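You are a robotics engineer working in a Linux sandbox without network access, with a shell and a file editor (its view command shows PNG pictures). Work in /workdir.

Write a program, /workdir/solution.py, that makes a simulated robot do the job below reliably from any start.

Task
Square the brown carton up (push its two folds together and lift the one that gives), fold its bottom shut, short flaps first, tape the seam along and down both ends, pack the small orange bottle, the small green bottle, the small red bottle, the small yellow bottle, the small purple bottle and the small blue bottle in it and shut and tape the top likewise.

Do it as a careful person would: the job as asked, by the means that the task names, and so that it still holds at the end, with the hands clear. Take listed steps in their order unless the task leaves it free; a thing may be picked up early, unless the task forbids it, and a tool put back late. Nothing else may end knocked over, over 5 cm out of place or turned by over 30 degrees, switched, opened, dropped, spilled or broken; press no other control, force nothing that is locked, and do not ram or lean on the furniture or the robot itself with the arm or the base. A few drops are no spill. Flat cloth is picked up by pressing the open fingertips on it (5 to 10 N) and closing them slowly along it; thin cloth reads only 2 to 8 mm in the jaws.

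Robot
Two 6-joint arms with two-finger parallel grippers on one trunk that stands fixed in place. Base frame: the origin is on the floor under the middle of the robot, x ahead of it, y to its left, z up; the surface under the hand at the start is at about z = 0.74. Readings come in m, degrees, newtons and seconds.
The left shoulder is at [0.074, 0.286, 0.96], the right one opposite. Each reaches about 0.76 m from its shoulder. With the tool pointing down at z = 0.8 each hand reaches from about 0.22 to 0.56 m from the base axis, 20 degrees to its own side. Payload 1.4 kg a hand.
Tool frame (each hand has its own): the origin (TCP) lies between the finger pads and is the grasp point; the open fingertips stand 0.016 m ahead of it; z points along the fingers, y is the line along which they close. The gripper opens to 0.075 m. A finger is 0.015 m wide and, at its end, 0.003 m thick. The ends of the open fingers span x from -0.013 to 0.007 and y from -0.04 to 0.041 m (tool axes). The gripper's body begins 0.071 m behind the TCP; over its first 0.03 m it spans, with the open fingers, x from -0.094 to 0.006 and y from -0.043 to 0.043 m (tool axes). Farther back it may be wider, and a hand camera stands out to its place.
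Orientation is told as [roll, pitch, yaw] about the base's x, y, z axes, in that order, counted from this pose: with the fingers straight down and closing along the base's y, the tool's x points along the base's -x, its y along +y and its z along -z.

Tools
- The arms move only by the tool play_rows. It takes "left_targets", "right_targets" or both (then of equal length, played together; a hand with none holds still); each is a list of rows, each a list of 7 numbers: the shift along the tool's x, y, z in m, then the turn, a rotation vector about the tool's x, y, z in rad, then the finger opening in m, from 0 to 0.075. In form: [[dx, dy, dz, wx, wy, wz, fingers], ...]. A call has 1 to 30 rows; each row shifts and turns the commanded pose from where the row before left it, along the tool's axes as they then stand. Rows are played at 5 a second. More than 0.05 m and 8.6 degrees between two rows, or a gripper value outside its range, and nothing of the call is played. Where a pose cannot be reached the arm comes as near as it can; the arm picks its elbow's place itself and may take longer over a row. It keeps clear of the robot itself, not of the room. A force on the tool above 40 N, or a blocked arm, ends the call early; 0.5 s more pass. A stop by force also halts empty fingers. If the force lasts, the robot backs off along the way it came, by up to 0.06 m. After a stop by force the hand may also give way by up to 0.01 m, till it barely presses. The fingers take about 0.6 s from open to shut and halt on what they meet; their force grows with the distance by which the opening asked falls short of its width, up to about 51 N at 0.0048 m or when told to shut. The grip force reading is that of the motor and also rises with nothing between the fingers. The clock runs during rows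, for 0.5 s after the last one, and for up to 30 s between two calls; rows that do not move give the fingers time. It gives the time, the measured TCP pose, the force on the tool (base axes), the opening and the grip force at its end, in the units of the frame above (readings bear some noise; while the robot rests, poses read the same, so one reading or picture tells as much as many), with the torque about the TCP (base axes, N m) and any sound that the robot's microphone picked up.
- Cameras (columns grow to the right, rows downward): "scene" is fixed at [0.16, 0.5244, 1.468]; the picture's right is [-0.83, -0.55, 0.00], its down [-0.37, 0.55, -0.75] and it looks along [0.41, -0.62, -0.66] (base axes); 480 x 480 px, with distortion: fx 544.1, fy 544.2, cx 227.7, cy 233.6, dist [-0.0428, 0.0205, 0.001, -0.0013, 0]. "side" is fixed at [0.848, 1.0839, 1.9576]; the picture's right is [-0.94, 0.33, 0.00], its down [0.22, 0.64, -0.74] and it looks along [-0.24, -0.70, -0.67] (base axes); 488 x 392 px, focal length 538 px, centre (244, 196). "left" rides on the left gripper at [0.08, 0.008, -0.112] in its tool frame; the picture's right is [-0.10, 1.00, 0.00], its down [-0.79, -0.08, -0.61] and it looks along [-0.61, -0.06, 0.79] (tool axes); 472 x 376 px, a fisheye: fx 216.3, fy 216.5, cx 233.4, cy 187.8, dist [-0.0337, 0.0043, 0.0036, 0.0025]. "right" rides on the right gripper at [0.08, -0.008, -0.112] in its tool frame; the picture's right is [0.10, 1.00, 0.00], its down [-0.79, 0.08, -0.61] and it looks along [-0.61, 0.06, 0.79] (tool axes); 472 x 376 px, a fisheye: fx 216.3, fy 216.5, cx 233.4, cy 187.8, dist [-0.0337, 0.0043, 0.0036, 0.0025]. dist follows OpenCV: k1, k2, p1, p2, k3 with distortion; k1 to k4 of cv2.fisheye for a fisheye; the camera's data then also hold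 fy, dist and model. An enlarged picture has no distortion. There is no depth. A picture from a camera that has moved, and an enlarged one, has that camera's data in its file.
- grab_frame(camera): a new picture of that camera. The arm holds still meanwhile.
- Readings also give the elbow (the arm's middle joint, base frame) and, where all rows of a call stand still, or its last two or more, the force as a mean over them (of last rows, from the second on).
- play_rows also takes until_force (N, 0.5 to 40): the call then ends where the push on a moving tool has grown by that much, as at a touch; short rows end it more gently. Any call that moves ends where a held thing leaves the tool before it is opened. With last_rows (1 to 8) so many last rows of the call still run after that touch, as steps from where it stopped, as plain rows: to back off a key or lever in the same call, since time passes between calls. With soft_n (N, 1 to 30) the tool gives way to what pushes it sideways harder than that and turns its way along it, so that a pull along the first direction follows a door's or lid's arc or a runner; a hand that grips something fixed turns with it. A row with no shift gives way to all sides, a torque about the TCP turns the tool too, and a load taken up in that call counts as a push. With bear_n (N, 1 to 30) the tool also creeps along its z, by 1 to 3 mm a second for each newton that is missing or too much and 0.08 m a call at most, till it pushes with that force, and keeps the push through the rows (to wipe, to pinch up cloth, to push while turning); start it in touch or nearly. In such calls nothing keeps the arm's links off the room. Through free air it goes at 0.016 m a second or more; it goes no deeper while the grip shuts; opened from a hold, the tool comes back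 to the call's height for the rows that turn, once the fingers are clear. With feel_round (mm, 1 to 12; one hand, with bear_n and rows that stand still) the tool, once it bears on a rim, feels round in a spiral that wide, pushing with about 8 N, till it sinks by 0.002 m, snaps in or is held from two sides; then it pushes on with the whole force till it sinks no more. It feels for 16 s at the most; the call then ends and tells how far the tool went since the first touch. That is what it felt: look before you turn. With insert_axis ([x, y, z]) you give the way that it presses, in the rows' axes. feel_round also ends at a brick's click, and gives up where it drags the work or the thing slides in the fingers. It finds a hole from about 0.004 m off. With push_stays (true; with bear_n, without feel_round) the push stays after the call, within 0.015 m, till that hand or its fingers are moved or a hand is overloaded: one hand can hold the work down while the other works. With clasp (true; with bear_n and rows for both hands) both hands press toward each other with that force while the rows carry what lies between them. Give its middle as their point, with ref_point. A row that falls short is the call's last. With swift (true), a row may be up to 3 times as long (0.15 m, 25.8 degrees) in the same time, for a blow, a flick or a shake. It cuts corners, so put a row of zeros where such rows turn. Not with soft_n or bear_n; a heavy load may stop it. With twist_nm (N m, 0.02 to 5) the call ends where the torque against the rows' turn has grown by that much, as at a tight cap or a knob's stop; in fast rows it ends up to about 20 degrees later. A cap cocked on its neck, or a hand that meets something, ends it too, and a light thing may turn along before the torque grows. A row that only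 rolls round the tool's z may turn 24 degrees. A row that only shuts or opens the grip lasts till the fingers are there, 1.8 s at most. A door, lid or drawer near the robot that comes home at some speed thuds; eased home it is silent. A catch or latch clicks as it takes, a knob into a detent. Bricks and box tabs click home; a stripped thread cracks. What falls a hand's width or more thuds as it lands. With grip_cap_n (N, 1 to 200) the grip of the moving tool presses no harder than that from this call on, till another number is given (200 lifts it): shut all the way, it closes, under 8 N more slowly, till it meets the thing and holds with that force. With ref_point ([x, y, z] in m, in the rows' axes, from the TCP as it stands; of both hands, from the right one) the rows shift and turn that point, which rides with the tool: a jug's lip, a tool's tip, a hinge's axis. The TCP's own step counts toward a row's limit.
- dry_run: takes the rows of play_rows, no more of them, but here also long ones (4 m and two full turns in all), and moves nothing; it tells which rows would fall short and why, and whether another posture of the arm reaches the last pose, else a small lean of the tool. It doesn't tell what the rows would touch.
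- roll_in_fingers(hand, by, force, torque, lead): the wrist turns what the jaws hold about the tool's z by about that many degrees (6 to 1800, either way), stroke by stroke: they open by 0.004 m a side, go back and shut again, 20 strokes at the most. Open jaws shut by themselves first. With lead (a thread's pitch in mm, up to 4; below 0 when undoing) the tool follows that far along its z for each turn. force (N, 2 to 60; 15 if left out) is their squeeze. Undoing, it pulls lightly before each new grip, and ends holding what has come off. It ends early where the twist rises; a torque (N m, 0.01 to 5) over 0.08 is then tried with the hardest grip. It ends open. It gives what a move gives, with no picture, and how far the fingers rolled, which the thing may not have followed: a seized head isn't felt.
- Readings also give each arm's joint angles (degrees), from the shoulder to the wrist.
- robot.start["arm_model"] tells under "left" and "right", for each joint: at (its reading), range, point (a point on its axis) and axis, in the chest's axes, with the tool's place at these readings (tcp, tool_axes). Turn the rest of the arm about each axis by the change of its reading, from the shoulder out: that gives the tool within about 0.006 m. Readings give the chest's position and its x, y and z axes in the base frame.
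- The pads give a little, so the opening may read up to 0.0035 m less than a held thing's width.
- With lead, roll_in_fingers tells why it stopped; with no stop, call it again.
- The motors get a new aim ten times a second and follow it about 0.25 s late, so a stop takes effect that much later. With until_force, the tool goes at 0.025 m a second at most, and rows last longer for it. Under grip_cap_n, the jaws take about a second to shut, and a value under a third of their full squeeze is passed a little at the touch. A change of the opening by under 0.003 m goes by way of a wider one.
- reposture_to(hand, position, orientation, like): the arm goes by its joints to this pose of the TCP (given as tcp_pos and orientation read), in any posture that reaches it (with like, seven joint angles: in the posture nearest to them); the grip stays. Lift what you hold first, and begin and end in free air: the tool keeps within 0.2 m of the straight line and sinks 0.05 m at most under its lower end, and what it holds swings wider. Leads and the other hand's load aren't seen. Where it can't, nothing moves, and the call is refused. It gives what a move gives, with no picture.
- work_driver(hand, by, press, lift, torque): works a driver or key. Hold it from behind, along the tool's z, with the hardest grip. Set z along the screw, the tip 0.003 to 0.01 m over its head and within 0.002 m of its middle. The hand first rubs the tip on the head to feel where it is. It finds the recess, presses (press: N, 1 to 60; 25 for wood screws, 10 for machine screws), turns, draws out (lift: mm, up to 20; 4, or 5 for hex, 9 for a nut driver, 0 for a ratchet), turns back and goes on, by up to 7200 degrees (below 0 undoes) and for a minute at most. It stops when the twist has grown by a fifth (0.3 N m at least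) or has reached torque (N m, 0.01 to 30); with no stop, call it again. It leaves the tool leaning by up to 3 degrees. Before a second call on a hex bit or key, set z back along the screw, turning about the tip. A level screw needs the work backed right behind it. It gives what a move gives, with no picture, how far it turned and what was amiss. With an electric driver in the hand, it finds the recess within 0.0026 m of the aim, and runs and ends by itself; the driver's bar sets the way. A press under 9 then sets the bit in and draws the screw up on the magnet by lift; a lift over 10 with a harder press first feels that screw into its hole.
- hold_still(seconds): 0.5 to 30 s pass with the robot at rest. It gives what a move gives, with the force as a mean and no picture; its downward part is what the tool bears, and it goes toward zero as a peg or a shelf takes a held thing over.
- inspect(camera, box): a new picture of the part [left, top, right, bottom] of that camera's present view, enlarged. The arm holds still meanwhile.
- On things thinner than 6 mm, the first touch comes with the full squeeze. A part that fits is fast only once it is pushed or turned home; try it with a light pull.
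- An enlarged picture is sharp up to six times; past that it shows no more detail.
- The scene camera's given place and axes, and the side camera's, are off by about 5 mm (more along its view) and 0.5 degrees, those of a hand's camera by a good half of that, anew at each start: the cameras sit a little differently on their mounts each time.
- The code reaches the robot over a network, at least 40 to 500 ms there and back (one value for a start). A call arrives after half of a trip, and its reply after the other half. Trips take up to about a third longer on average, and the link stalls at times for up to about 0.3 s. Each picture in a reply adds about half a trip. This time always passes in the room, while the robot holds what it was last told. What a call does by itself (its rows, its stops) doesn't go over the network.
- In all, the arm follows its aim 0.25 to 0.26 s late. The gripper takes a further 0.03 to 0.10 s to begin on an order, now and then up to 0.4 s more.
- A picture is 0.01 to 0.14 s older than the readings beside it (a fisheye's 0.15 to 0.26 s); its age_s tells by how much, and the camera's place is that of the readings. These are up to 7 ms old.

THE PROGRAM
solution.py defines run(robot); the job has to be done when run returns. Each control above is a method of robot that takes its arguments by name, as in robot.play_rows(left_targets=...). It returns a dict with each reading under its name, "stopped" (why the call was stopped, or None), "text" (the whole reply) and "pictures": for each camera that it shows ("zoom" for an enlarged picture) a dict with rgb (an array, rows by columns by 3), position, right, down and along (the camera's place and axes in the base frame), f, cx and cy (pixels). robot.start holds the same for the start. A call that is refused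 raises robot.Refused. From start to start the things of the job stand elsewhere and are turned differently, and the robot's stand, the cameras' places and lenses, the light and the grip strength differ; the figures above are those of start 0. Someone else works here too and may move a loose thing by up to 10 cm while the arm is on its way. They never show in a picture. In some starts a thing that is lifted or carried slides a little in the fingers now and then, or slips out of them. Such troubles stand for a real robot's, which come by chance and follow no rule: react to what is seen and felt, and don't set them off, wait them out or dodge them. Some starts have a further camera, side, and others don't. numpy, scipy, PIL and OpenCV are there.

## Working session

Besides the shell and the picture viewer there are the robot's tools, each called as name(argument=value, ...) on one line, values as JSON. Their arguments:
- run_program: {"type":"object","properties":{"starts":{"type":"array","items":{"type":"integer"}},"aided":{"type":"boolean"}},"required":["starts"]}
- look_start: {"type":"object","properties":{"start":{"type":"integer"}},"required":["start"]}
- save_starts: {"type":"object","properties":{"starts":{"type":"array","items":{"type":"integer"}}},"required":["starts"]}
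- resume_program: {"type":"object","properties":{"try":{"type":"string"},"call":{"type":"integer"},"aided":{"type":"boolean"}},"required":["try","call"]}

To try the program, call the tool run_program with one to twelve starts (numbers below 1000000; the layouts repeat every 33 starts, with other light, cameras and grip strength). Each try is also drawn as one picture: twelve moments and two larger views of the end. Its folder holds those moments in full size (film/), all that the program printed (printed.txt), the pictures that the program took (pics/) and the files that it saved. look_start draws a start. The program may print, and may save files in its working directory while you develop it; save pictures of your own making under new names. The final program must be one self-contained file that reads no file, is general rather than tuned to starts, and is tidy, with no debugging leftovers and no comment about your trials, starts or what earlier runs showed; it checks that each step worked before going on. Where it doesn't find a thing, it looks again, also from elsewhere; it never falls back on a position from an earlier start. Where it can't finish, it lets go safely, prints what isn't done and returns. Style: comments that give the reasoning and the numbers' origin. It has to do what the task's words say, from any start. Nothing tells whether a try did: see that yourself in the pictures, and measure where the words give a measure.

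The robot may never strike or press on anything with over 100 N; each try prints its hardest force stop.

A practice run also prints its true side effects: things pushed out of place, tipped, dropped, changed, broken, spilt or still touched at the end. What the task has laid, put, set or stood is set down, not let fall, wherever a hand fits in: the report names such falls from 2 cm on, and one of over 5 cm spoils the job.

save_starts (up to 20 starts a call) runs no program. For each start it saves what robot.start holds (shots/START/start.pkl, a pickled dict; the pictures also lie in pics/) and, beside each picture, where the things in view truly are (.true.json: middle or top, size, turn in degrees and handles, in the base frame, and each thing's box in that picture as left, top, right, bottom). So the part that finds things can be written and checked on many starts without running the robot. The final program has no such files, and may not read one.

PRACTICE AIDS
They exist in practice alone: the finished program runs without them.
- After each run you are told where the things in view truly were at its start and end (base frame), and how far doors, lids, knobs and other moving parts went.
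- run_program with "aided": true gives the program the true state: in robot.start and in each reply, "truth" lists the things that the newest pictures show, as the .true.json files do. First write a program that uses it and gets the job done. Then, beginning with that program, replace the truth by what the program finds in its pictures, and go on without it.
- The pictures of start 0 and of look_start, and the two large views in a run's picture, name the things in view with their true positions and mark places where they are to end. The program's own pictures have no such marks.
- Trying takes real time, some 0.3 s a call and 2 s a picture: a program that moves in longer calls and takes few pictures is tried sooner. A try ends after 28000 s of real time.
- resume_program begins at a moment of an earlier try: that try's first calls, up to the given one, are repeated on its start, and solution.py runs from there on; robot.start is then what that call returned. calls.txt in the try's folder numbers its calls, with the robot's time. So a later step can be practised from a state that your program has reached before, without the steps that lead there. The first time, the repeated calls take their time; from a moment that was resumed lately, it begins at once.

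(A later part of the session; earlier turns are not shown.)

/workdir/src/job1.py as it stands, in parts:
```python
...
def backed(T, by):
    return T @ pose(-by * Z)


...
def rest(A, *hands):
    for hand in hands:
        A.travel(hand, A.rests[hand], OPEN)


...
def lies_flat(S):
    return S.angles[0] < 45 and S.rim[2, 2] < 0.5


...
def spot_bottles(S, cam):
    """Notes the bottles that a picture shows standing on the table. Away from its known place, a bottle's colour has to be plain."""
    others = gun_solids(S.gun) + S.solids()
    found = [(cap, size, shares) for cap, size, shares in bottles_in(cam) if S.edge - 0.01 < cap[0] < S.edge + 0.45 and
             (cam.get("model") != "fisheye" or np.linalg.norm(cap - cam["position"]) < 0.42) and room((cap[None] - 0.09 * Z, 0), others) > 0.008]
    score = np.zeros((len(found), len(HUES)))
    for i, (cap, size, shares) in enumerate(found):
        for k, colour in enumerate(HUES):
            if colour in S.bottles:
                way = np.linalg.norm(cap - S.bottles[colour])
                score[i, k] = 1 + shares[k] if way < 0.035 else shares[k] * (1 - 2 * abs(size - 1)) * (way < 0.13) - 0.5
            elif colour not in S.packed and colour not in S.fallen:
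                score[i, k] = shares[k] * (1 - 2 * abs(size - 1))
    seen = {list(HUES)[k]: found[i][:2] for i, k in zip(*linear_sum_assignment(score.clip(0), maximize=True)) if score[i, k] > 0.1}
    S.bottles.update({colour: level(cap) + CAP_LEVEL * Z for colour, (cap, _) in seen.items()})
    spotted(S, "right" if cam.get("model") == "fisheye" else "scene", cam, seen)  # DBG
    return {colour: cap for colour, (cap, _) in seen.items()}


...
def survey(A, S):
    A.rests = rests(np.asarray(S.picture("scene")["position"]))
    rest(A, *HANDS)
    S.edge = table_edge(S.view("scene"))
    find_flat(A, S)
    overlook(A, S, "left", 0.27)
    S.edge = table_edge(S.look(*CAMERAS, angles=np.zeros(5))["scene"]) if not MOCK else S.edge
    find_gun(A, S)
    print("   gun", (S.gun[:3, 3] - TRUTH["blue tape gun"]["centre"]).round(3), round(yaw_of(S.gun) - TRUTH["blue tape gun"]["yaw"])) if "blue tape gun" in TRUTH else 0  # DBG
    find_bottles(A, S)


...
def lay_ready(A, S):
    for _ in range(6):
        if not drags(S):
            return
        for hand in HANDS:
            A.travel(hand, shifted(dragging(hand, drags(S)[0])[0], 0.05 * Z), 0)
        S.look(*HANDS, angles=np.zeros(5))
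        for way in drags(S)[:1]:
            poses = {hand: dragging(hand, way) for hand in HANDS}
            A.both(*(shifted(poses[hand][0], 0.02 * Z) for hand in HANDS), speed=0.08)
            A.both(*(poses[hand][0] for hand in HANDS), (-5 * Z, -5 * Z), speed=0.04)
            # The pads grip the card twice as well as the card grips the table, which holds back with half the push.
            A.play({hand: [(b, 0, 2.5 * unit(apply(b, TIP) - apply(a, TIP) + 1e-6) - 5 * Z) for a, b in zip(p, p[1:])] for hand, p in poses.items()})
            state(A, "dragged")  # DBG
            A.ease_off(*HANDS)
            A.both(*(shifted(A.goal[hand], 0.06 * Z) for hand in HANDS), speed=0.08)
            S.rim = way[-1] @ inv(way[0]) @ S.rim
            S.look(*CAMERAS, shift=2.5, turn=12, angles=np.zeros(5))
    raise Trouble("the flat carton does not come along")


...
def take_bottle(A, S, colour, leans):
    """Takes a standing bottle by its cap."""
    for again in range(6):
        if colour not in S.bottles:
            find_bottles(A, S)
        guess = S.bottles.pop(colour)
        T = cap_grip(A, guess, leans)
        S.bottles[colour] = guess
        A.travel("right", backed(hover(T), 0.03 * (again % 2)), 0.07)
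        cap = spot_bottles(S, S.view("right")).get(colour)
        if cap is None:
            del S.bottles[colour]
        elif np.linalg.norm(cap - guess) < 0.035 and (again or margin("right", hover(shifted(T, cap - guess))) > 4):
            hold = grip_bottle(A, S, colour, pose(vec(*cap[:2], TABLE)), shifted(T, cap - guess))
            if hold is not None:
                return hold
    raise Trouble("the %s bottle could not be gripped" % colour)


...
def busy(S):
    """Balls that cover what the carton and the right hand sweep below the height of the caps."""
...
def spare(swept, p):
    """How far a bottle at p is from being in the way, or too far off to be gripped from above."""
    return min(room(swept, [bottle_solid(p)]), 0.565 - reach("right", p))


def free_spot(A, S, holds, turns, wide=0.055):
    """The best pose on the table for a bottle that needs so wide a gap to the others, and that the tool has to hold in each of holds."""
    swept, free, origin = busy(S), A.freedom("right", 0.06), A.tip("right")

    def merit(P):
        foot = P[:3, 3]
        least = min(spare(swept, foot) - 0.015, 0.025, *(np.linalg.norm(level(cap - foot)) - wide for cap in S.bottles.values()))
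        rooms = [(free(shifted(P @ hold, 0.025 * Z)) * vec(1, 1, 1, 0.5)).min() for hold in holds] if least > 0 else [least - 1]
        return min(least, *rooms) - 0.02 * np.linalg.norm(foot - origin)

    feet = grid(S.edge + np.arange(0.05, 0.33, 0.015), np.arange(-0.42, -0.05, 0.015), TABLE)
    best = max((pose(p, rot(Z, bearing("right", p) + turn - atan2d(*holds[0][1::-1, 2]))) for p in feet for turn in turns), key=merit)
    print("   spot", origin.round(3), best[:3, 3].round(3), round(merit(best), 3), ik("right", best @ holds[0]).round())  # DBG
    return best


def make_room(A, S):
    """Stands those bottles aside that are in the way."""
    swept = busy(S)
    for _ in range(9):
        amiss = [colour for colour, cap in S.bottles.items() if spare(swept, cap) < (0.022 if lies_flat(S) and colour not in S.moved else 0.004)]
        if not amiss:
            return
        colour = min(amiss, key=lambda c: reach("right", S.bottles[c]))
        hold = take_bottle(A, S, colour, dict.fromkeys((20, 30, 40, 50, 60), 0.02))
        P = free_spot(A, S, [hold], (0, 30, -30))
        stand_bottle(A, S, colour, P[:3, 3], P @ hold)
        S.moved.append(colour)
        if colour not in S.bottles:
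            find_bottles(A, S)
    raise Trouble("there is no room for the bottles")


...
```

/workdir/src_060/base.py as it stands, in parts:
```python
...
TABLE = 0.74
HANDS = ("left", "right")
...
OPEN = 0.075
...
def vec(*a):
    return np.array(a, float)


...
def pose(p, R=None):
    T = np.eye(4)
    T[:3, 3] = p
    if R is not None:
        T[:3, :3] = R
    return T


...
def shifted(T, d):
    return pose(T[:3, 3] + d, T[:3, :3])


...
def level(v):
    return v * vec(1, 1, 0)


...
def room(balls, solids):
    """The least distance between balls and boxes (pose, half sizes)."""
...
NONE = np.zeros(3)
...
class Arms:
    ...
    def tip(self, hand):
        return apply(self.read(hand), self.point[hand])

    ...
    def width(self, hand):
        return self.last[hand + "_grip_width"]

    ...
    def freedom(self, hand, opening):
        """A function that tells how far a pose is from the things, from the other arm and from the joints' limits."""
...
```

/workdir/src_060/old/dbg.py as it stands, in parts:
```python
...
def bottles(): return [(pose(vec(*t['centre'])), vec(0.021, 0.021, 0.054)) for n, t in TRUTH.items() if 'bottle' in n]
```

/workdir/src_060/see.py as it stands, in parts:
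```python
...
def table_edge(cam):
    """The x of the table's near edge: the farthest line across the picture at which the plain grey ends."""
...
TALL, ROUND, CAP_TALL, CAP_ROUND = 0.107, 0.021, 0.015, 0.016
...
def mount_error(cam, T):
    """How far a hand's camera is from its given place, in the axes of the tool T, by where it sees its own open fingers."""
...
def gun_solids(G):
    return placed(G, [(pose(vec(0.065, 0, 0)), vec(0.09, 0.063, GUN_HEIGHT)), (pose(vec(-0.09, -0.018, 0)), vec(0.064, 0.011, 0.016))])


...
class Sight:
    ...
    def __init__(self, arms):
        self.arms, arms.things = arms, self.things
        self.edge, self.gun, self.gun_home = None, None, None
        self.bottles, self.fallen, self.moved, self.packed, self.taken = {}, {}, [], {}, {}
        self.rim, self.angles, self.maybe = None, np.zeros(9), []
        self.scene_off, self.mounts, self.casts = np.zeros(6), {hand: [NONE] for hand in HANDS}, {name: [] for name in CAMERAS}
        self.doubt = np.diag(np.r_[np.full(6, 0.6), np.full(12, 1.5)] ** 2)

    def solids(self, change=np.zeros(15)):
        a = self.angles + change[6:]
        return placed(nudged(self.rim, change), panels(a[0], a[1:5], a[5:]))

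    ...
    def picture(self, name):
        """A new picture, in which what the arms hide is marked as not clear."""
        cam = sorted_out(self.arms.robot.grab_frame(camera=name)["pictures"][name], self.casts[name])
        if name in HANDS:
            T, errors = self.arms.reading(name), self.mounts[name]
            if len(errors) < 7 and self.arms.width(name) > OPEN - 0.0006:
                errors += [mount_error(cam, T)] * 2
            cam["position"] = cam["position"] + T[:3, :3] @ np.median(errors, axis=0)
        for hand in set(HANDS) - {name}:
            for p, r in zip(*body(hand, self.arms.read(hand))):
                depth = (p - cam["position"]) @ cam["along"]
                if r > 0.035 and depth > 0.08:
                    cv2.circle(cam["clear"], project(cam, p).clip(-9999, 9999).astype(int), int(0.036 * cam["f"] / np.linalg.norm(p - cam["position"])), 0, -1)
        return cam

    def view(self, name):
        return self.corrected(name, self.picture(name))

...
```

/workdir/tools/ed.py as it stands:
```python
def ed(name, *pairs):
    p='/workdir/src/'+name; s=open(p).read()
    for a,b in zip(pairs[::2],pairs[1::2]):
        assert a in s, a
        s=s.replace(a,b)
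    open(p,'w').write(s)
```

```bash
cd /workdir/tools; python3 - <<'E'
from ed import ed
ed('see.py', '''            if len(errors) < 7 and self.arms.width(name) > OPEN - 0.0006:
                errors += [mount_error(cam, T)] * 2
            cam["position"] = cam["position"] + T[:3, :3] @ np.median(errors, axis=0)
''', '''            # Something dark behind a finger spoils that measure, so it is the median over all the places that the hand has looked from.
            if self.arms.width(name) > OPEN - 0.0006:
                errors[tuple(np.round(T[:3, 3] / 0.03))] = mount_error(cam, T)
            cam["position"] = cam["position"] + T[:3, :3] @ np.median(list(errors.values()) or [NONE], axis=0)
''', '{hand: [NONE] for hand in HANDS}', '{hand: {} for hand in HANDS}')
ed('job1.py', '''    rest(A, *HANDS)
    S.edge = table_edge(S.view("scene"))
''', '''    for hand in HANDS:
        # These two pictures only serve to find the camera's place on the hand.
        S.picture(hand)
        rest(A, hand)
        S.picture(hand)
    S.edge = table_edge(S.view("scene"))
''',
'    others = gun_solids(S.gun) + S.solids()\n', '    others = gun_solids(S.gun) + ([] if lies_flat(S) else S.solids())\n',
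'''def free_spot(A, S, holds, turns, wide=0.055):
    """The best pose on the table for a bottle that needs so wide a gap to the others, and that the tool has to hold in each of holds."""
    swept, free, origin = busy(S), A.freedom("right", 0.06), A.tip("right")
''', '''def free_spot(A, S, holds, turns, wide, for_good=False):
    """The best pose on the table for a bottle that needs so wide a gap to the others, and that the tool has to hold in each of holds."""
    swept, carton, free, origin = busy(S), S.solids(), A.freedom("right", 0.06), A.tip("right")
''',
'''        least = min(spare(swept, foot) - 0.015, 0.025, *(np.linalg.norm(level(cap - foot)) - wide for cap in S.bottles.values()))
''', '''        aside = np.clip(spare(swept, foot) - 0.015, -1 if for_good else 0.01, 0.025)
        least = min(aside, room((foot[None], wide - ROUND), carton), *(np.linalg.norm(level(cap - foot)) - wide for cap in S.bottles.values()))
''',
'np.arange(-0.42, -0.05, 0.015), TABLE)', 'np.arange(-0.42, 0, 0.015), TABLE)',
'P = free_spot(A, S, [hold], (0, 30, -30))', 'P = free_spot(A, S, [hold], (0, 30, -30), 0.055, for_good=True)',
'''    """Takes a standing bottle by its cap."""
    for again in range(6):
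''', '''    """Takes a standing bottle by its cap. Fingers that shut on nothing have most likely passed over it, so they go deeper then."""
    deeper = 0.0
    for again in range(6):
''',
'''pose(vec(*cap[:2], TABLE)), shifted(T, cap - guess))
            if hold is not None:
                return hold
''', '''pose(vec(*cap[:2], TABLE)), backed(shifted(T, cap - guess), -deeper))
            if hold is not None:
                return hold
            deeper = min(deeper + 0.005, 0.01)
''')
E
grep -n "mounts" *.py ../src/dbg.py | head; ./dev; ./mm 3 32 | tail -6 | cut -c1-160; ./final 2>/dev/null
```

```text
   twist 688 19 5shut roll [-95.  -0. -35.]
   call 691 after roll [-95.   0.  -8.]: arms, plate, things [  7.  60. 213.]
   call 693 after roll [-95.   0.  17.]: arms, plate, things [  2.  85. 213.]
   heard 
0surv(99 99) 1squa(39 6) 1rais(8 26) 2shut(18 13) 3turn(9 18) 4pack(21 7) 5shut(8 9) 6retu(21 17)
mock 32 ok 1077 s 609 calls, cpu 150
2043 lines 163
```

run_program(starts=[2013,2014,2015,2016,2017,2018,2019,2020])

```text
start 2013: the program ran to its end; ended at 1546 s after 944 calls; force stops 0; side effects: none; picture: runs/062_start2013/film.png
truly, at the start (base frame, m): brown carton middle [0.419, 0.122, 0.742], turned -71.0 degrees; small orange bottle middle [0.522, -0.324, 0.793], turned -30.0 degrees; brown carton inside top [0.365, 0.103, 0.798], turned -71.0 degrees; small green bottle middle [0.388, -0.162, 0.793], turned 78.0 degrees; small red bottle middle [0.478, -0.145, 0.793], turned 131.0 degrees; small yellow bottle middle [0.643, -0.293, 0.793], turned 147.0 degrees; small purple bottle middle [0.565, -0.209, 0.793], turned 109.0 degrees; small blue bottle middle [0.374, -0.272, 0.793], turned -164.0 degrees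; brown carton left bottom flap middle [0.328, 0.117, 0.748], turned to 0.0 degrees (shut 90.0, open 0.0); brown carton front bottom flap middle [0.333, 0.092, 0.742], turned to 0.0 degrees (shut 90.0, open 0.0); brown carton back bottom flap middle [0.369, -0.012, 0.749], turned to 0.0 degrees (shut 90.0, open 0.0); brown carton left wall middle [0.41, 0.146, 0.748], turned to 2.0 degrees (shut 90.0, open 0.0); brown carton back wall middle [0.455, 0.018, 0.749], turned to 178.0 degrees (shut 90.0, open 0.0); brown carton left top flap middle [0.492, 0.174, 0.748], turned to 0.0 degrees (shut 90.0, open 0.0); brown carton front top flap middle [0.504, 0.152, 0.742], turned to 0.0 degrees (shut 90.0, open 0.0); brown carton back top flap middle [0.54, 0.048, 0.749], turned to 0.0 degrees (shut 90.0, open 0.0)
truly, at the end (base frame, m): brown carton middle [0.58, 0.182, 0.804], turned 24.0 degrees; brown carton inside top [0.603, 0.13, 0.748], turned 24.0 degrees; small yellow bottle middle [0.568, 0.087, 0.801], turned -85.0 degrees; small purple bottle middle [0.588, 0.156, 0.797], turned -155.0 degrees; small blue bottle middle [0.616, 0.119, 0.797], turned -52.0 degrees; folded blue t-shirt middle [0.445, 0.615, 0.771], turned -179.0 degrees; folded white t-shirt middle [0.451, 0.61, 0.75], turned 179.0 degrees
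truly, parts that move: brown carton left bottom flap turns from 90 (shut) to 0 (open) degrees: 0 at the start, 0 to 97.8 on the way, 89.6 at the end; brown carton front bottom flap turns from 90 (shut) to 0 (open) degrees: 0 at the start, -4 to 90.4 on the way, 90 at the end; brown carton back bottom flap turns from 90 (shut) to 0 (open) degrees: 0 at the start, -118.1 to 90.4 on the way, 90 at the end; brown carton left wall turns from 90 (shut) to 0 (open) degrees: 2 at the start, 2 to 135 on the way, 86.8 at the end; brown carton back wall turns from 90 (shut) to 0 (open) degrees: 178 at the start, 45 to 178 on the way, 93.2 at the end; brown carton left top flap turns from 90 (shut) to 0 (open) degrees: 0 at the start, -2.8 to 97.9 on the way, 89.5 at the end; brown carton front top flap turns from 90 (shut) to 0 (open) degrees: 0 at the start, -3.4 to 90.4 on the way, 89.7 at the end; brown carton back top flap turns from 90 (shut) to 0 (open) degrees: 0 at the start, -0.9 to 90.4 on the way, 89.5 at the end
Trouble: the strip of tape is broken or too short.
Trouble: a pose was out of reach.
Trouble: a pose was out of reach.
Trouble: a pose was out of reach.
Trouble: the arm was blocked (forearm on the robot's body).
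Trouble: the arm was blocked.
Trouble: a pose was out of reach.
Trouble: a pose was out of reach.
Trouble: the arm was blocked (forearm on the robot's body).
Trouble: the arm was blocked (forearm on the robot's body).
Not done: shut and tape the top; put the tape gun back.

start 2014: the program ran to its end; ended at 1547 s after 951 calls; force stops 0; side effects: none; picture: runs/062_start2014/film.png
truly, at the start (base frame, m): brown carton middle [0.386, 0.049, 0.742], turned -97.0 degrees; small orange bottle middle [0.34, -0.424, 0.793], turned 55.0 degrees; brown carton inside top [0.329, 0.057, 0.798], turned -97.0 degrees; small green bottle middle [0.431, -0.232, 0.793], turned 19.0 degrees; small red bottle middle [0.362, -0.191, 0.793], turned -97.0 degrees; small yellow bottle middle [0.243, -0.185, 0.793], turned -25.0 degrees; small purple bottle middle [0.505, -0.241, 0.793], turned 141.0 degrees; small blue bottle middle [0.295, -0.275, 0.793], turned 92.0 degrees; brown carton back bottom flap middle [0.282, -0.048, 0.749], turned to 0.0 degrees (shut 90.0, open 0.0); brown carton right bottom flap middle [0.282, -0.074, 0.744], turned to -0.0 degrees (shut 90.0, open 0.0); brown carton front bottom flap middle [0.295, 0.061, 0.742], turned to 0.0 degrees (shut 90.0, open 0.0); brown carton left bottom flap middle [0.302, 0.085, 0.748], turned to 0.0 degrees (shut 90.0, open 0.0); brown carton back wall middle [0.372, -0.06, 0.749], turned to 178.0 degrees (shut 90.0, open 0.0); brown carton right wall middle [0.369, -0.085, 0.744], turned to 2.0 degrees (shut 90.0, open 0.0); brown carton left wall middle [0.389, 0.074, 0.748], turned to 2.0 degrees (shut 90.0, open 0.0); brown carton back top flap middle [0.462, -0.071, 0.749], turned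 to 0.0 degrees (shut 90.0, open 0.0)
truly, at the end (base frame, m): brown carton middle [0.403, 0.075, 0.804], turned 24.0 degrees; small orange bottle middle [0.461, 0.076, 0.801], turned -171.0 degrees; brown carton inside top [0.426, 0.023, 0.748], turned 24.0 degrees; small green bottle middle [0.483, 0.039, 0.801], turned 126.0 degrees; small red bottle middle [0.543, -0.039, 0.761], turned -36.0 degrees; small yellow bottle middle [0.366, -0.28, 0.793], turned -100.0 degrees; small purple bottle middle [0.505, -0.241, 0.793], turned 141.0 degrees; small blue bottle middle [0.295, -0.275, 0.793], turned 92.0 degrees; folded blue t-shirt middle [0.345, 0.565, 0.771], turned -179.0 degrees; folded white t-shirt middle [0.351, 0.56, 0.75], turned 179.0 degrees; brown carton left top flap middle [0.351, -0.011, 0.891], turned to 0.0 degrees (shut 90.0, open 0.0); brown carton back top flap middle [0.449, -0.029, 0.895], turned to 0.1 degrees (shut 90.0, open 0.0); brown carton left wall middle [0.351, -0.011, 0.804], turned to 90.0 degrees (shut 90.0, open 0.0); brown carton back wall middle [0.449, -0.029, 0.804], turned to 90.0 degrees (shut 90.0, open 0.0)
truly, parts that move: brown carton back bottom flap turns from 90 (shut) to 0 (open) degrees: 0 at the start, -112.6 to 90.4 on the way, 90 at the end; brown carton right bottom flap turns from 90 (shut) to 0 (open) degrees: -0 at the start, -2.4 to 98.3 on the way, 89.7 at the end; brown carton front bottom flap turns from 90 (shut) to 0 (open) degrees: 0 at the start, -3.3 to 90.4 on the way, 90.1 at the end; brown carton left bottom flap turns from 90 (shut) to 0 (open) degrees: 0 at the start, 0 to 98.5 on the way, 89.7 at the end; brown carton back wall turns from 90 (shut) to 0 (open) degrees: 178 at the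 start, 45 to 178 on the way, 90 at the end; brown carton right wall turns from 90 (shut) to 0 (open) degrees: 2 at the start, 2 to 135 on the way, 90 at the end; brown carton left wall turns from 90 (shut) to 0 (open) degrees: 2 at the start, 2 to 135 on the way, 90 at the end; brown carton back top flap turns from 90 (shut) to 0 (open) degrees: 0 at the start, -0.9 to 1.8 on the way, 0.1 at the end
Trouble: the held thing left the tool.
Trouble: the held thing left the tool.
Trouble: a fallen bottle does not come up.
Trouble: a fallen bottle does not come up.
Not done: pack the bottles; shut and tape the top.

start 2015: the program ran to its end; ended at 1512 s after 868 calls; force stops 0; side effects: none; picture: runs/062_start2015/film.png
truly, at the start (base frame, m): brown carton middle [0.439, 0.024, 0.742], turned -16.0 degrees; small orange bottle middle [0.37, -0.221, 0.793], turned -96.0 degrees; brown carton inside top [0.424, -0.03, 0.798], turned -16.0 degrees; small green bottle middle [0.451, -0.28, 0.793], turned 164.0 degrees; small red bottle middle [0.532, -0.175, 0.793], turned -165.0 degrees; small yellow bottle middle [0.561, -0.367, 0.793], turned 27.0 degrees; small purple bottle middle [0.321, -0.143, 0.793], turned 124.0 degrees; small blue bottle middle [0.359, -0.426, 0.793], turned -112.0 degrees; brown carton left bottom flap middle [0.391, -0.053, 0.748], turned to 0.0 degrees (shut 90.0, open 0.0); brown carton left wall middle [0.415, 0.031, 0.748], turned to 2.0 degrees (shut 90.0, open 0.0); brown carton front bottom flap middle [0.414, -0.063, 0.742], turned to 0.0 degrees (shut 90.0, open 0.0); brown carton left top flap middle [0.44, 0.114, 0.748], turned to 0.0 degrees (shut 90.0, open 0.0); brown carton front top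 flap middle [0.465, 0.111, 0.742], turned to 0.0 degrees (shut 90.0, open 0.0); brown carton back bottom flap middle [0.52, -0.094, 0.749], turned to 0.0 degrees (shut 90.0, open 0.0); brown carton back wall middle [0.545, -0.007, 0.749], turned to 178.0 degrees (shut 90.0, open 0.0); brown carton back top flap middle [0.57, 0.081, 0.749], turned to 0.0 degrees (shut 90.0, open 0.0)
truly, at the end (base frame, m): brown carton middle [0.393, 0.074, 0.804], turned 24.0 degrees; small orange bottle middle [0.453, 0.073, 0.801], turned 2.0 degrees; brown carton inside top [0.416, 0.022, 0.748], turned 24.0 degrees; small green bottle middle [0.472, 0.034, 0.801], turned -81.0 degrees; small red bottle middle [0.357, 0.022, 0.801], turned -55.0 degrees; small yellow bottle middle [0.384, -0.027, 0.801], turned 59.0 degrees; small purple bottle middle [0.403, 0.046, 0.797], turned -177.0 degrees; small blue bottle middle [0.431, -0.004, 0.797], turned 77.0 degrees; folded blue t-shirt middle [0.395, 0.565, 0.771], turned -179.0 degrees; folded white t-shirt middle [0.401, 0.56, 0.75], turned 179.0 degrees; brown carton left top flap middle [0.37, 0.003, 0.863], turned to 89.9 degrees (shut 90.0, open 0.0); brown carton left wall middle [0.344, -0.01, 0.804], turned to 86.5 degrees (shut 90.0, open 0.0); brown carton back top flap middle [0.434, -0.002, 0.867], turned to 90.3 degrees (shut 90.0, open 0.0); brown carton back wall middle [0.445, -0.027, 0.804], turned to 93.5 degrees (shut 90.0, open 0.0)
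truly, parts that move: brown carton left bottom flap turns from 90 (shut) to 0 (open) degrees: 0 at the start, -0.8 to 98.4 on the way, 89.6 at the end; brown carton left wall turns from 90 (shut) to 0 (open) degrees: 2 at the start, 2 to 135 on the way, 86.5 at the end; brown carton front bottom flap turns from 90 (shut) to 0 (open) degrees: 0 at the start, -2.7 to 90.4 on the way, 90 at the end; brown carton left top flap turns from 90 (shut) to 0 (open) degrees: 0 at the start, 0 to 99.6 on the way, 89.9 at the end; brown carton front top flap turns from 90 (shut) to 0 (open) degrees: 0 at the start, -1.5 to 90.4 on the way, 90.3 at the end; brown carton back bottom flap turns from 90 (shut) to 0 (open) degrees: 0 at the start, -114.6 to 90.4 on the way, 90 at the end; brown carton back wall turns from 90 (shut) to 0 (open) degrees: 178 at the start, 45 to 178 on the way, 93.5 at the end; brown carton back top flap turns from 90 (shut) to 0 (open) degrees: 0 at the start, -1.8 to 90.4 on the way, 90.3 at the end
Trouble: the held thing left the tool.
Done: the carton is packed, shut and taped.

start 2016: the program ran to its end; ended at 1440 s after 814 calls; force stops 0; side effects: none; picture: runs/062_start2016/film.png
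truly, at the start (base frame, m): brown carton middle [0.443, 0.08, 0.742], turned -65.0 degrees; small orange bottle middle [0.549, -0.158, 0.793], turned -54.0 degrees; brown carton inside top [0.392, 0.056, 0.798], turned -65.0 degrees; small green bottle middle [0.452, -0.307, 0.793], turned 34.0 degrees; small red bottle middle [0.367, -0.152, 0.793], turned -164.0 degrees; small yellow bottle middle [0.565, -0.275, 0.793], turned -114.0 degrees; small purple bottle middle [0.635, 0.003, 0.793], turned 58.0 degrees; small blue bottle middle [0.345, -0.218, 0.793], turned 79.0 degrees; brown carton back bottom flap middle [0.407, -0.058, 0.749], turned to 0.0 degrees (shut 90.0, open 0.0); folded blue t-shirt middle [0.445, 0.615, 0.771], turned -179.0 degrees; folded white t-shirt middle [0.451, 0.61, 0.75], turned 179.0 degrees; blue tape gun middle [0.522, 0.313, 0.769], turned 7.0 degrees; brown carton front bottom flap middle [0.361, 0.042, 0.742], turned to 0.0 degrees (shut 90.0, open 0.0); brown carton left bottom flap middle [0.354, 0.066, 0.748], turned to 0.0 degrees (shut 90.0, open 0.0); brown carton back wall middle [0.49, -0.019, 0.749], turned to 178.0 degrees (shut 90.0, open 0.0); brown carton left wall middle [0.433, 0.103, 0.748], turned to 2.0 degrees (shut 90.0, open 0.0)
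truly, at the end (base frame, m): brown carton middle [0.39, 0.072, 0.804], turned 23.0 degrees; small orange bottle middle [0.441, 0.062, 0.801], turned -13.0 degrees; brown carton inside top [0.412, 0.02, 0.748], turned 23.0 degrees; small green bottle middle [0.46, 0.025, 0.801], turned 146.0 degrees; small red bottle middle [0.349, 0.024, 0.801], turned -76.0 degrees; small yellow bottle middle [0.367, -0.024, 0.801], turned -10.0 degrees; small purple bottle middle [0.393, 0.048, 0.799], turned 111.0 degrees; small blue bottle middle [0.414, -0.003, 0.797], turned 163.0 degrees; folded blue t-shirt middle [0.445, 0.615, 0.771], turned -179.0 degrees; folded white t-shirt middle [0.451, 0.61, 0.75], turned 179.0 degrees; brown carton left top flap middle [0.361, -0.002, 0.863], turned to 89.9 degrees (shut 90.0, open 0.0); brown carton left wall middle [0.335, -0.012, 0.804], turned to 91.4 degrees (shut 90.0, open 0.0); brown carton back top flap middle [0.42, -0.008, 0.867], turned to 90.3 degrees (shut 90.0, open 0.0); brown carton back wall middle [0.431, -0.034, 0.804], turned to 88.6 degrees (shut 90.0, open 0.0)
truly, parts that move: brown carton back bottom flap turns from 90 (shut) to 0 (open) degrees: 0 at the start, -121.3 to 90.4 on the way, 90 at the end; brown carton front bottom flap turns from 90 (shut) to 0 (open) degrees: 0 at the start, -2.3 to 90.4 on the way, 90 at the end; brown carton left bottom flap turns from 90 (shut) to 0 (open) degrees: 0 at the start, 0 to 97.5 on the way, 89.6 at the end; brown carton back wall turns from 90 (shut) to 0 (open) degrees: 178 at the start, 45 to 178 on the way, 88.6 at the end; brown carton left wall turns from 90 (shut) to 0 (open) degrees: 2 at the start, 2 to 135 on the way, 91.4 at the end; brown carton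 back top flap turns from 90 (shut) to 0 (open) degrees: 0 at the start, -0.8 to 90.4 on the way, 90.3 at the end; brown carton front top flap turns from 90 (shut) to 0 (open) degrees: 0 at the start, -3.1 to 90.4 on the way, 90.3 at the end; brown carton left top flap turns from 90 (shut) to 0 (open) degrees: 0 at the start, -5.1 to 95.9 on the way, 89.9 at the end
Done: the carton is packed, shut and taped.

start 2017: the program ran to its end; ended at 1493 s after 934 calls; force stops 0; side effects: none; picture: runs/062_start2017/film.png
truly, at the start (base frame, m): small orange bottle middle [0.574, -0.302, 0.793], turned 36.0 degrees; brown carton inside top [0.514, 0.065, 0.798], turned -176.0 degrees; small green bottle middle [0.351, -0.292, 0.793], turned 109.0 degrees; small red bottle middle [0.403, -0.157, 0.793], turned -40.0 degrees; small yellow bottle middle [0.313, -0.152, 0.793], turned -43.0 degrees; small purple bottle middle [0.499, -0.189, 0.793], turned 128.0 degrees; small blue bottle middle [0.444, -0.366, 0.793], turned 103.0 degrees; brown carton right wall middle [0.383, -0.002, 0.744], turned to 2.0 degrees (shut 90.0, open 0.0); brown carton back wall middle [0.409, 0.0, 0.749], turned to 178.0 degrees (shut 90.0, open 0.0); brown carton back bottom flap middle [0.402, 0.09, 0.749], turned to 0.0 degrees (shut 90.0, open 0.0); brown carton back top flap middle [0.416, -0.091, 0.749], turned to 0.0 degrees (shut 90.0, open 0.0); brown carton front bottom flap middle [0.511, 0.099, 0.742], turned to 0.0 degrees (shut 90.0, open 0.0); brown carton front top flap middle [0.525, -0.082, 0.742], turned to 0.0 degrees (shut 90.0, open 0.0); brown carton left wall middle [0.543, 0.01, 0.748], turned to 2.0 degrees (shut 90.0, open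 0.0); brown carton left bottom flap middle [0.537, 0.097, 0.748], turned to 0.0 degrees (shut 90.0, open 0.0); brown carton left top flap middle [0.55, -0.077, 0.748], turned to 0.0 degrees (shut 90.0, open 0.0)
truly, at the end (base frame, m): brown carton middle [0.381, 0.086, 0.804], turned 22.0 degrees; small orange bottle middle [0.443, 0.086, 0.801], turned 129.0 degrees; brown carton inside top [0.402, 0.033, 0.748], turned 22.0 degrees; small green bottle middle [0.456, 0.046, 0.801], turned -157.0 degrees; small red bottle middle [0.342, 0.033, 0.801], turned 9.0 degrees; small yellow bottle middle [0.367, -0.015, 0.801], turned -56.0 degrees; small purple bottle middle [0.387, 0.055, 0.797], turned -135.0 degrees; small blue bottle middle [0.415, 0.016, 0.798], turned -104.0 degrees; folded blue t-shirt middle [0.445, 0.615, 0.771], turned -179.0 degrees; folded white t-shirt middle [0.451, 0.61, 0.75], turned 179.0 degrees; brown carton left top flap middle [0.353, 0.014, 0.863], turned to 90.0 degrees (shut 90.0, open 0.0); brown carton back top flap middle [0.415, 0.008, 0.867], turned to 90.4 degrees (shut 90.0, open 0.0); brown carton left wall middle [0.328, 0.003, 0.804], turned to 88.5 degrees (shut 90.0, open 0.0); brown carton back wall middle [0.426, -0.018, 0.804], turned to 91.5 degrees (shut 90.0, open 0.0)
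truly, parts that move: brown carton right wall turns from 90 (shut) to 0 (open) degrees: 2 at the start, 2 to 135 on the way, 88.5 at the end; brown carton back wall turns from 90 (shut) to 0 (open) degrees: 178 at the start, 45 to 178 on the way, 91.5 at the end; brown carton back bottom flap turns from 90 (shut) to 0 (open) degrees: 0 at the start, -120.6 to 90.4 on the way, 90 at the end; brown carton back top flap turns from 90 (shut) to 0 (open) degrees: 0 at the start, -1.5 to 90.4 on the way, 90.4 at the end; brown carton front bottom flap turns from 90 (shut) to 0 (open) degrees: 0 at the start, -5.2 to 90.4 on the way, 90 at the end; brown carton front top flap turns from 90 (shut) to 0 (open) degrees: 0 at the start, -2.8 to 90.5 on the way, 90.3 at the end; brown carton left wall turns from 90 (shut) to 0 (open) degrees: 2 at the start, 2 to 135 on the way, 88.5 at the end; brown carton left bottom flap turns from 90 (shut) to 0 (open) degrees: 0 at the start, 0 to 96.9 on the way, 89.6 at the end
Trouble: the held thing left the tool.
Trouble: the held thing left the tool.
Trouble: the held thing left the tool.
Done: the carton is packed, shut and taped.

start 2018: the program ran to its end; ended at 1851 s after 1027 calls; force stops 0; side effects: none; picture: runs/062_start2018/film.png
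truly, at the start (base frame, m): brown carton middle [0.481, 0.116, 0.742], turned -89.0 degrees; small orange bottle middle [0.412, -0.312, 0.793], turned -34.0 degrees; brown carton inside top [0.425, 0.115, 0.798], turned -89.0 degrees; small green bottle middle [0.491, -0.244, 0.793], turned -158.0 degrees; small red bottle middle [0.644, -0.321, 0.793], turned 69.0 degrees; small yellow bottle middle [0.715, -0.163, 0.793], turned 74.0 degrees; small purple bottle middle [0.632, -0.158, 0.793], turned 142.0 degrees; small blue bottle middle [0.678, 0.016, 0.793], turned -94.0 degrees; folded blue t-shirt middle [0.495, 0.615, 0.771], turned -179.0 degrees; blue tape gun middle [0.537, 0.359, 0.769], turned 13.0 degrees; folded white t-shirt middle [0.501, 0.61, 0.75], turned 179.0 degrees; brown carton left bottom flap middle [0.394, 0.139, 0.748], turned to 0.0 degrees (shut 90.0, open 0.0); brown carton front bottom flap middle [0.39, 0.114, 0.742], turned to 0.0 degrees (shut 90.0, open 0.0); brown carton left wall middle [0.481, 0.141, 0.748], turned to 2.0 degrees (shut 90.0, open 0.0)
truly, at the end (base frame, m): brown carton middle [0.41, 0.061, 0.804], turned 22.0 degrees; brown carton inside top [0.432, 0.008, 0.748], turned 22.0 degrees; small red bottle middle [0.379, 0.012, 0.801], turned 80.0 degrees; small yellow bottle middle [0.398, -0.028, 0.801], turned 110.0 degrees; small purple bottle middle [0.423, 0.03, 0.797], turned -115.0 degrees; brown carton left top flap middle [0.385, -0.01, 0.863], turned to 89.9 degrees (shut 90.0, open 0.0); brown carton left wall middle [0.359, -0.022, 0.804], turned to 86.5 degrees (shut 90.0, open 0.0); brown carton back top flap middle [0.449, -0.016, 0.867], turned to 90.3 degrees (shut 90.0, open 0.0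); brown carton back wall middle [0.459, -0.042, 0.804], turned to 93.5 degrees (shut 90.0, open 0.0); folded blue t-shirt middle [0.495, 0.615, 0.771], turned -179.0 degrees; folded white t-shirt middle [0.501, 0.61, 0.75], turned 179.0 degrees; brown carton front top flap middle [0.421, 0.035, 0.867], turned to 90.3 degrees (shut 90.0, open 0.0); brown carton left bottom flap middle [0.385, -0.01, 0.745], turned to 89.6 degrees (shut 90.0, open 0.0)
truly, parts that move: brown carton left bottom flap turns from 90 (shut) to 0 (open) degrees: 0 at the start, -0.8 to 97.5 on the way, 89.6 at the end; brown carton front bottom flap turns from 90 (shut) to 0 (open) degrees: 0 at the start, -2.1 to 90.5 on the way, 90 at the end; brown carton left wall turns from 90 (shut) to 0 (open) degrees: 2 at the start, 2 to 135 on the way, 86.5 at the end; brown carton right wall turns from 90 (shut) to 0 (open) degrees: 2 at the start, 2 to 135 on the way, 86.5 at the end; brown carton back bottom flap turns from 90 (shut) to 0 (open) degrees: 0 at the start, -106 to 90.4 on the way, 90 at the end; brown carton back wall turns from 90 (shut) to 0 (open) degrees: 178 at the start, 45 to 178 on the way, 93.5 at the end; brown carton back top flap turns from 90 (shut) to 0 (open) degrees: 0 at the start, -2.9 to 90.4 on the way, 90.3 at the end; brown carton front top flap turns from 90 (shut) to 0 (open) degrees: 0 at the start, -1.5 to 90.4 on the way, 90.3 at the end
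Trouble: the strip of tape is broken or too short.
Trouble: the held thing left the tool.
Done: the carton is packed, shut and taped.

start 2019: the program ran to its end; ended at 1314 s after 821 calls; force stops 0; side effects: none; picture: runs/062_start2019/film.png
truly, at the start (base frame, m): brown carton middle [0.39, 0.059, 0.742], turned -106.0 degrees; small orange bottle middle [0.322, -0.195, 0.793], turned -31.0 degrees; brown carton inside top [0.336, 0.075, 0.798], turned -106.0 degrees; small green bottle middle [0.321, -0.403, 0.793], turned -24.0 degrees; small red bottle middle [0.541, -0.312, 0.793], turned 25.0 degrees; small yellow bottle middle [0.446, -0.234, 0.793], turned 148.0 degrees; small purple bottle middle [0.454, -0.332, 0.793], turned 96.0 degrees; small blue bottle middle [0.579, -0.064, 0.793], turned 51.0 degrees; brown carton back bottom flap middle [0.272, -0.02, 0.749], turned to 0.0 degrees (shut 90.0, open 0.0); brown carton right bottom flap middle [0.269, -0.046, 0.744], turned to -0.0 degrees (shut 90.0, open 0.0); brown carton front bottom flap middle [0.303, 0.085, 0.742], turned to 0.0 degrees (shut 90.0, open 0.0); brown carton left bottom flap middle [0.314, 0.108, 0.748], turned to 0.0 degrees (shut 90.0, open 0.0); brown carton back wall middle [0.359, -0.046, 0.749], turned to 178.0 degrees (shut 90.0, open 0.0); brown carton right wall middle [0.352, -0.07, 0.744], turned to 2.0 degrees (shut 90.0, open 0.0); brown carton left wall middle [0.398, 0.084, 0.748], turned to 2.0 degrees (shut 90.0, open 0.0); brown carton back top flap middle [0.447, -0.072, 0.749], turned to 0.0 degrees (shut 90.0, open 0.0)
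truly, at the end (base frame, m): brown carton middle [0.395, 0.065, 0.804], turned 23.0 degrees; small orange bottle middle [0.449, 0.061, 0.801], turned 11.0 degrees; brown carton inside top [0.417, 0.013, 0.748], turned 23.0 degrees; small green bottle middle [0.473, 0.025, 0.801], turned 102.0 degrees; small red bottle middle [0.354, 0.019, 0.801], turned 147.0 degrees; small yellow bottle middle [0.381, -0.034, 0.801], turned 160.0 degrees; small purple bottle middle [0.399, 0.04, 0.797], turned -147.0 degrees; small blue bottle middle [0.431, -0.008, 0.797], turned 140.0 degrees; folded blue t-shirt middle [0.395, 0.565, 0.771], turned -179.0 degrees; folded white t-shirt middle [0.401, 0.56, 0.75], turned 179.0 degrees; brown carton left top flap middle [0.367, -0.008, 0.863], turned to 89.9 degrees (shut 90.0, open 0.0); brown carton left wall middle [0.341, -0.019, 0.804], turned to 89.7 degrees (shut 90.0, open 0.0); brown carton back top flap middle [0.428, -0.014, 0.867], turned to 90.4 degrees (shut 90.0, open 0.0); brown carton back wall middle [0.439, -0.04, 0.804], turned to 90.3 degrees (shut 90.0, open 0.0); blue tape gun middle [0.44, 0.271, 0.769], turned -3.0 degrees
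truly, parts that move: brown carton back bottom flap turns from 90 (shut) to 0 (open) degrees: 0 at the start, -119.6 to 90.4 on the way, 90 at the end; brown carton right bottom flap turns from 90 (shut) to 0 (open) degrees: -0 at the start, -0.8 to 104.4 on the way, 89.6 at the end; brown carton front bottom flap turns from 90 (shut) to 0 (open) degrees: 0 at the start, -3.5 to 90.4 on the way, 90 at the end; brown carton left bottom flap turns from 90 (shut) to 0 (open) degrees: 0 at the start, -0.2 to 98.3 on the way, 89.6 at the end; brown carton back wall turns from 90 (shut) to 0 (open) degrees: 178 at the start, 45 to 178 on the way, 90.3 at the end; brown carton right wall turns from 90 (shut) to 0 (open) degrees: 2 at the start, 2 to 135 on the way, 89.7 at the end; brown carton left wall turns from 90 (shut) to 0 (open) degrees: 2 at the start, 2 to 135 on the way, 89.7 at the end; brown carton back top flap turns from 90 (shut) to 0 (open) degrees: 0 at the start, -1.6 to 90.4 on the way, 90.4 at the end
Done: the carton is packed, shut and taped.

start 2020: the program ran to its end; ended at 251 s after 123 calls; force stops 0; side effects: none; picture: runs/062_start2020/film.png
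truly, at the start (base frame, m): brown carton middle [0.516, 0.222, 0.742], turned -89.0 degrees; small orange bottle middle [0.537, -0.028, 0.793], turned -47.0 degrees; brown carton inside top [0.46, 0.221, 0.798], turned -89.0 degrees; small green bottle middle [0.524, -0.229, 0.793], turned -102.0 degrees; small red bottle middle [0.485, -0.144, 0.793], turned -139.0 degrees; small yellow bottle middle [0.625, -0.043, 0.793], turned 105.0 degrees; small purple bottle middle [0.587, -0.113, 0.793], turned 99.0 degrees; small blue bottle middle [0.728, -0.116, 0.793], turned 96.0 degrees; brown carton back bottom flap middle [0.428, 0.11, 0.749], turned to 0.0 degrees (shut 90.0, open 0.0); brown carton front bottom flap middle [0.425, 0.22, 0.742], turned to 0.0 degrees (shut 90.0, open 0.0); brown carton left bottom flap middle [0.429, 0.245, 0.748], turned to 0.0 degrees (shut 90.0, open 0.0); brown carton back wall middle [0.519, 0.112, 0.749], turned to 178.0 degrees (shut 90.0, open 0.0); brown carton left wall middle [0.516, 0.247, 0.748], turned to 2.0 degrees (shut 90.0, open 0.0)
truly, at the end (base frame, m): brown carton middle [0.516, 0.222, 0.742], turned -89.0 degrees; small orange bottle middle [0.537, -0.028, 0.793], turned -47.0 degrees; brown carton inside top [0.46, 0.221, 0.798], turned -89.0 degrees; small green bottle middle [0.524, -0.229, 0.793], turned -102.0 degrees; small red bottle middle [0.485, -0.144, 0.793], turned -139.0 degrees; small yellow bottle middle [0.625, -0.043, 0.793], turned 105.0 degrees; small purple bottle middle [0.587, -0.113, 0.793], turned 99.0 degrees; small blue bottle middle [0.728, -0.116, 0.793], turned 96.0 degrees
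truly, parts that move: brown carton back bottom flap turns from 90 (shut) to 0 (open) degrees: 0 at the start, 0 to 0 on the way, 0 at the end; brown carton front bottom flap turns from 90 (shut) to 0 (open) degrees: 0 at the start, 0 to 0 on the way, 0 at the end; brown carton left bottom flap turns from 90 (shut) to 0 (open) degrees: 0 at the start, 0 to 0 on the way, 0 at the end; brown carton back wall turns from 90 (shut) to 0 (open) degrees: 178 at the start, 178 to 178 on the way, 178 at the end; brown carton left wall turns from 90 (shut) to 0 (open) degrees: 2 at the start, 2 to 2 on the way, 2 at the end; brown carton back top flap turns from 90 (shut) to 0 (open) degrees: 0 at the start, 0 to 0 on the way, 0 at the end; brown carton right bottom flap turns from 90 (shut) to 0 (open) degrees: -0 at the start, -0 to -0 on the way, -0 at the end; brown carton right wall turns from 90 (shut) to 0 (open) degrees: 2 at the start, 2 to 2 on the way, 2 at the end
Trouble: the blue bottle is not to be seen.
Trouble: the blue bottle is not to be seen.
Trouble: the blue bottle is not to be seen.
Trouble: the blue bottle is not to be seen.
Not done: find the things; square the carton up; shut and tape the bottom; turn the carton over; pack the bottles; shut and tape the top.
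```

```bash
cd /workdir; ls; cp -r src src_062; ls runs | tail -20; cat runs/062_start2013/printed.txt; wc -l src/*.py
```

```text
__pycache__
pics
runs
shots
solution.py
src
src_053
src_056
src_058
src_059
src_060
start0
tools
v
060_start15
060_start20
060_start21
060_start23
060_start28
060_start29
060_start32
060_start7
061_start1030
061_start1043
061_start1044
061_start1051
062_start2013
062_start2014
062_start2015
062_start2016
062_start2017
062_start2018
062_start2019
062_start2020
Trouble: the strip of tape is broken or too short.
Trouble: a pose was out of reach.
Trouble: a pose was out of reach.
Trouble: a pose was out of reach.
Trouble: the arm was blocked (forearm on the robot's body).
Trouble: the arm was blocked.
Trouble: a pose was out of reach.
Trouble: a pose was out of reach.
Trouble: the arm was blocked (forearm on the robot's body).
Trouble: the arm was blocked (forearm on the robot's body).
Not done: shut and tape the top; put the tape gun back.
   511 src/base.py
   119 src/dbg.py
    23 src/devrun.py
    37 src/gun.py
     9 src/head.py
   569 src/job1.py
   618 src/job2.py
    14 src/main.py
   377 src/see.py
  2277 total
```

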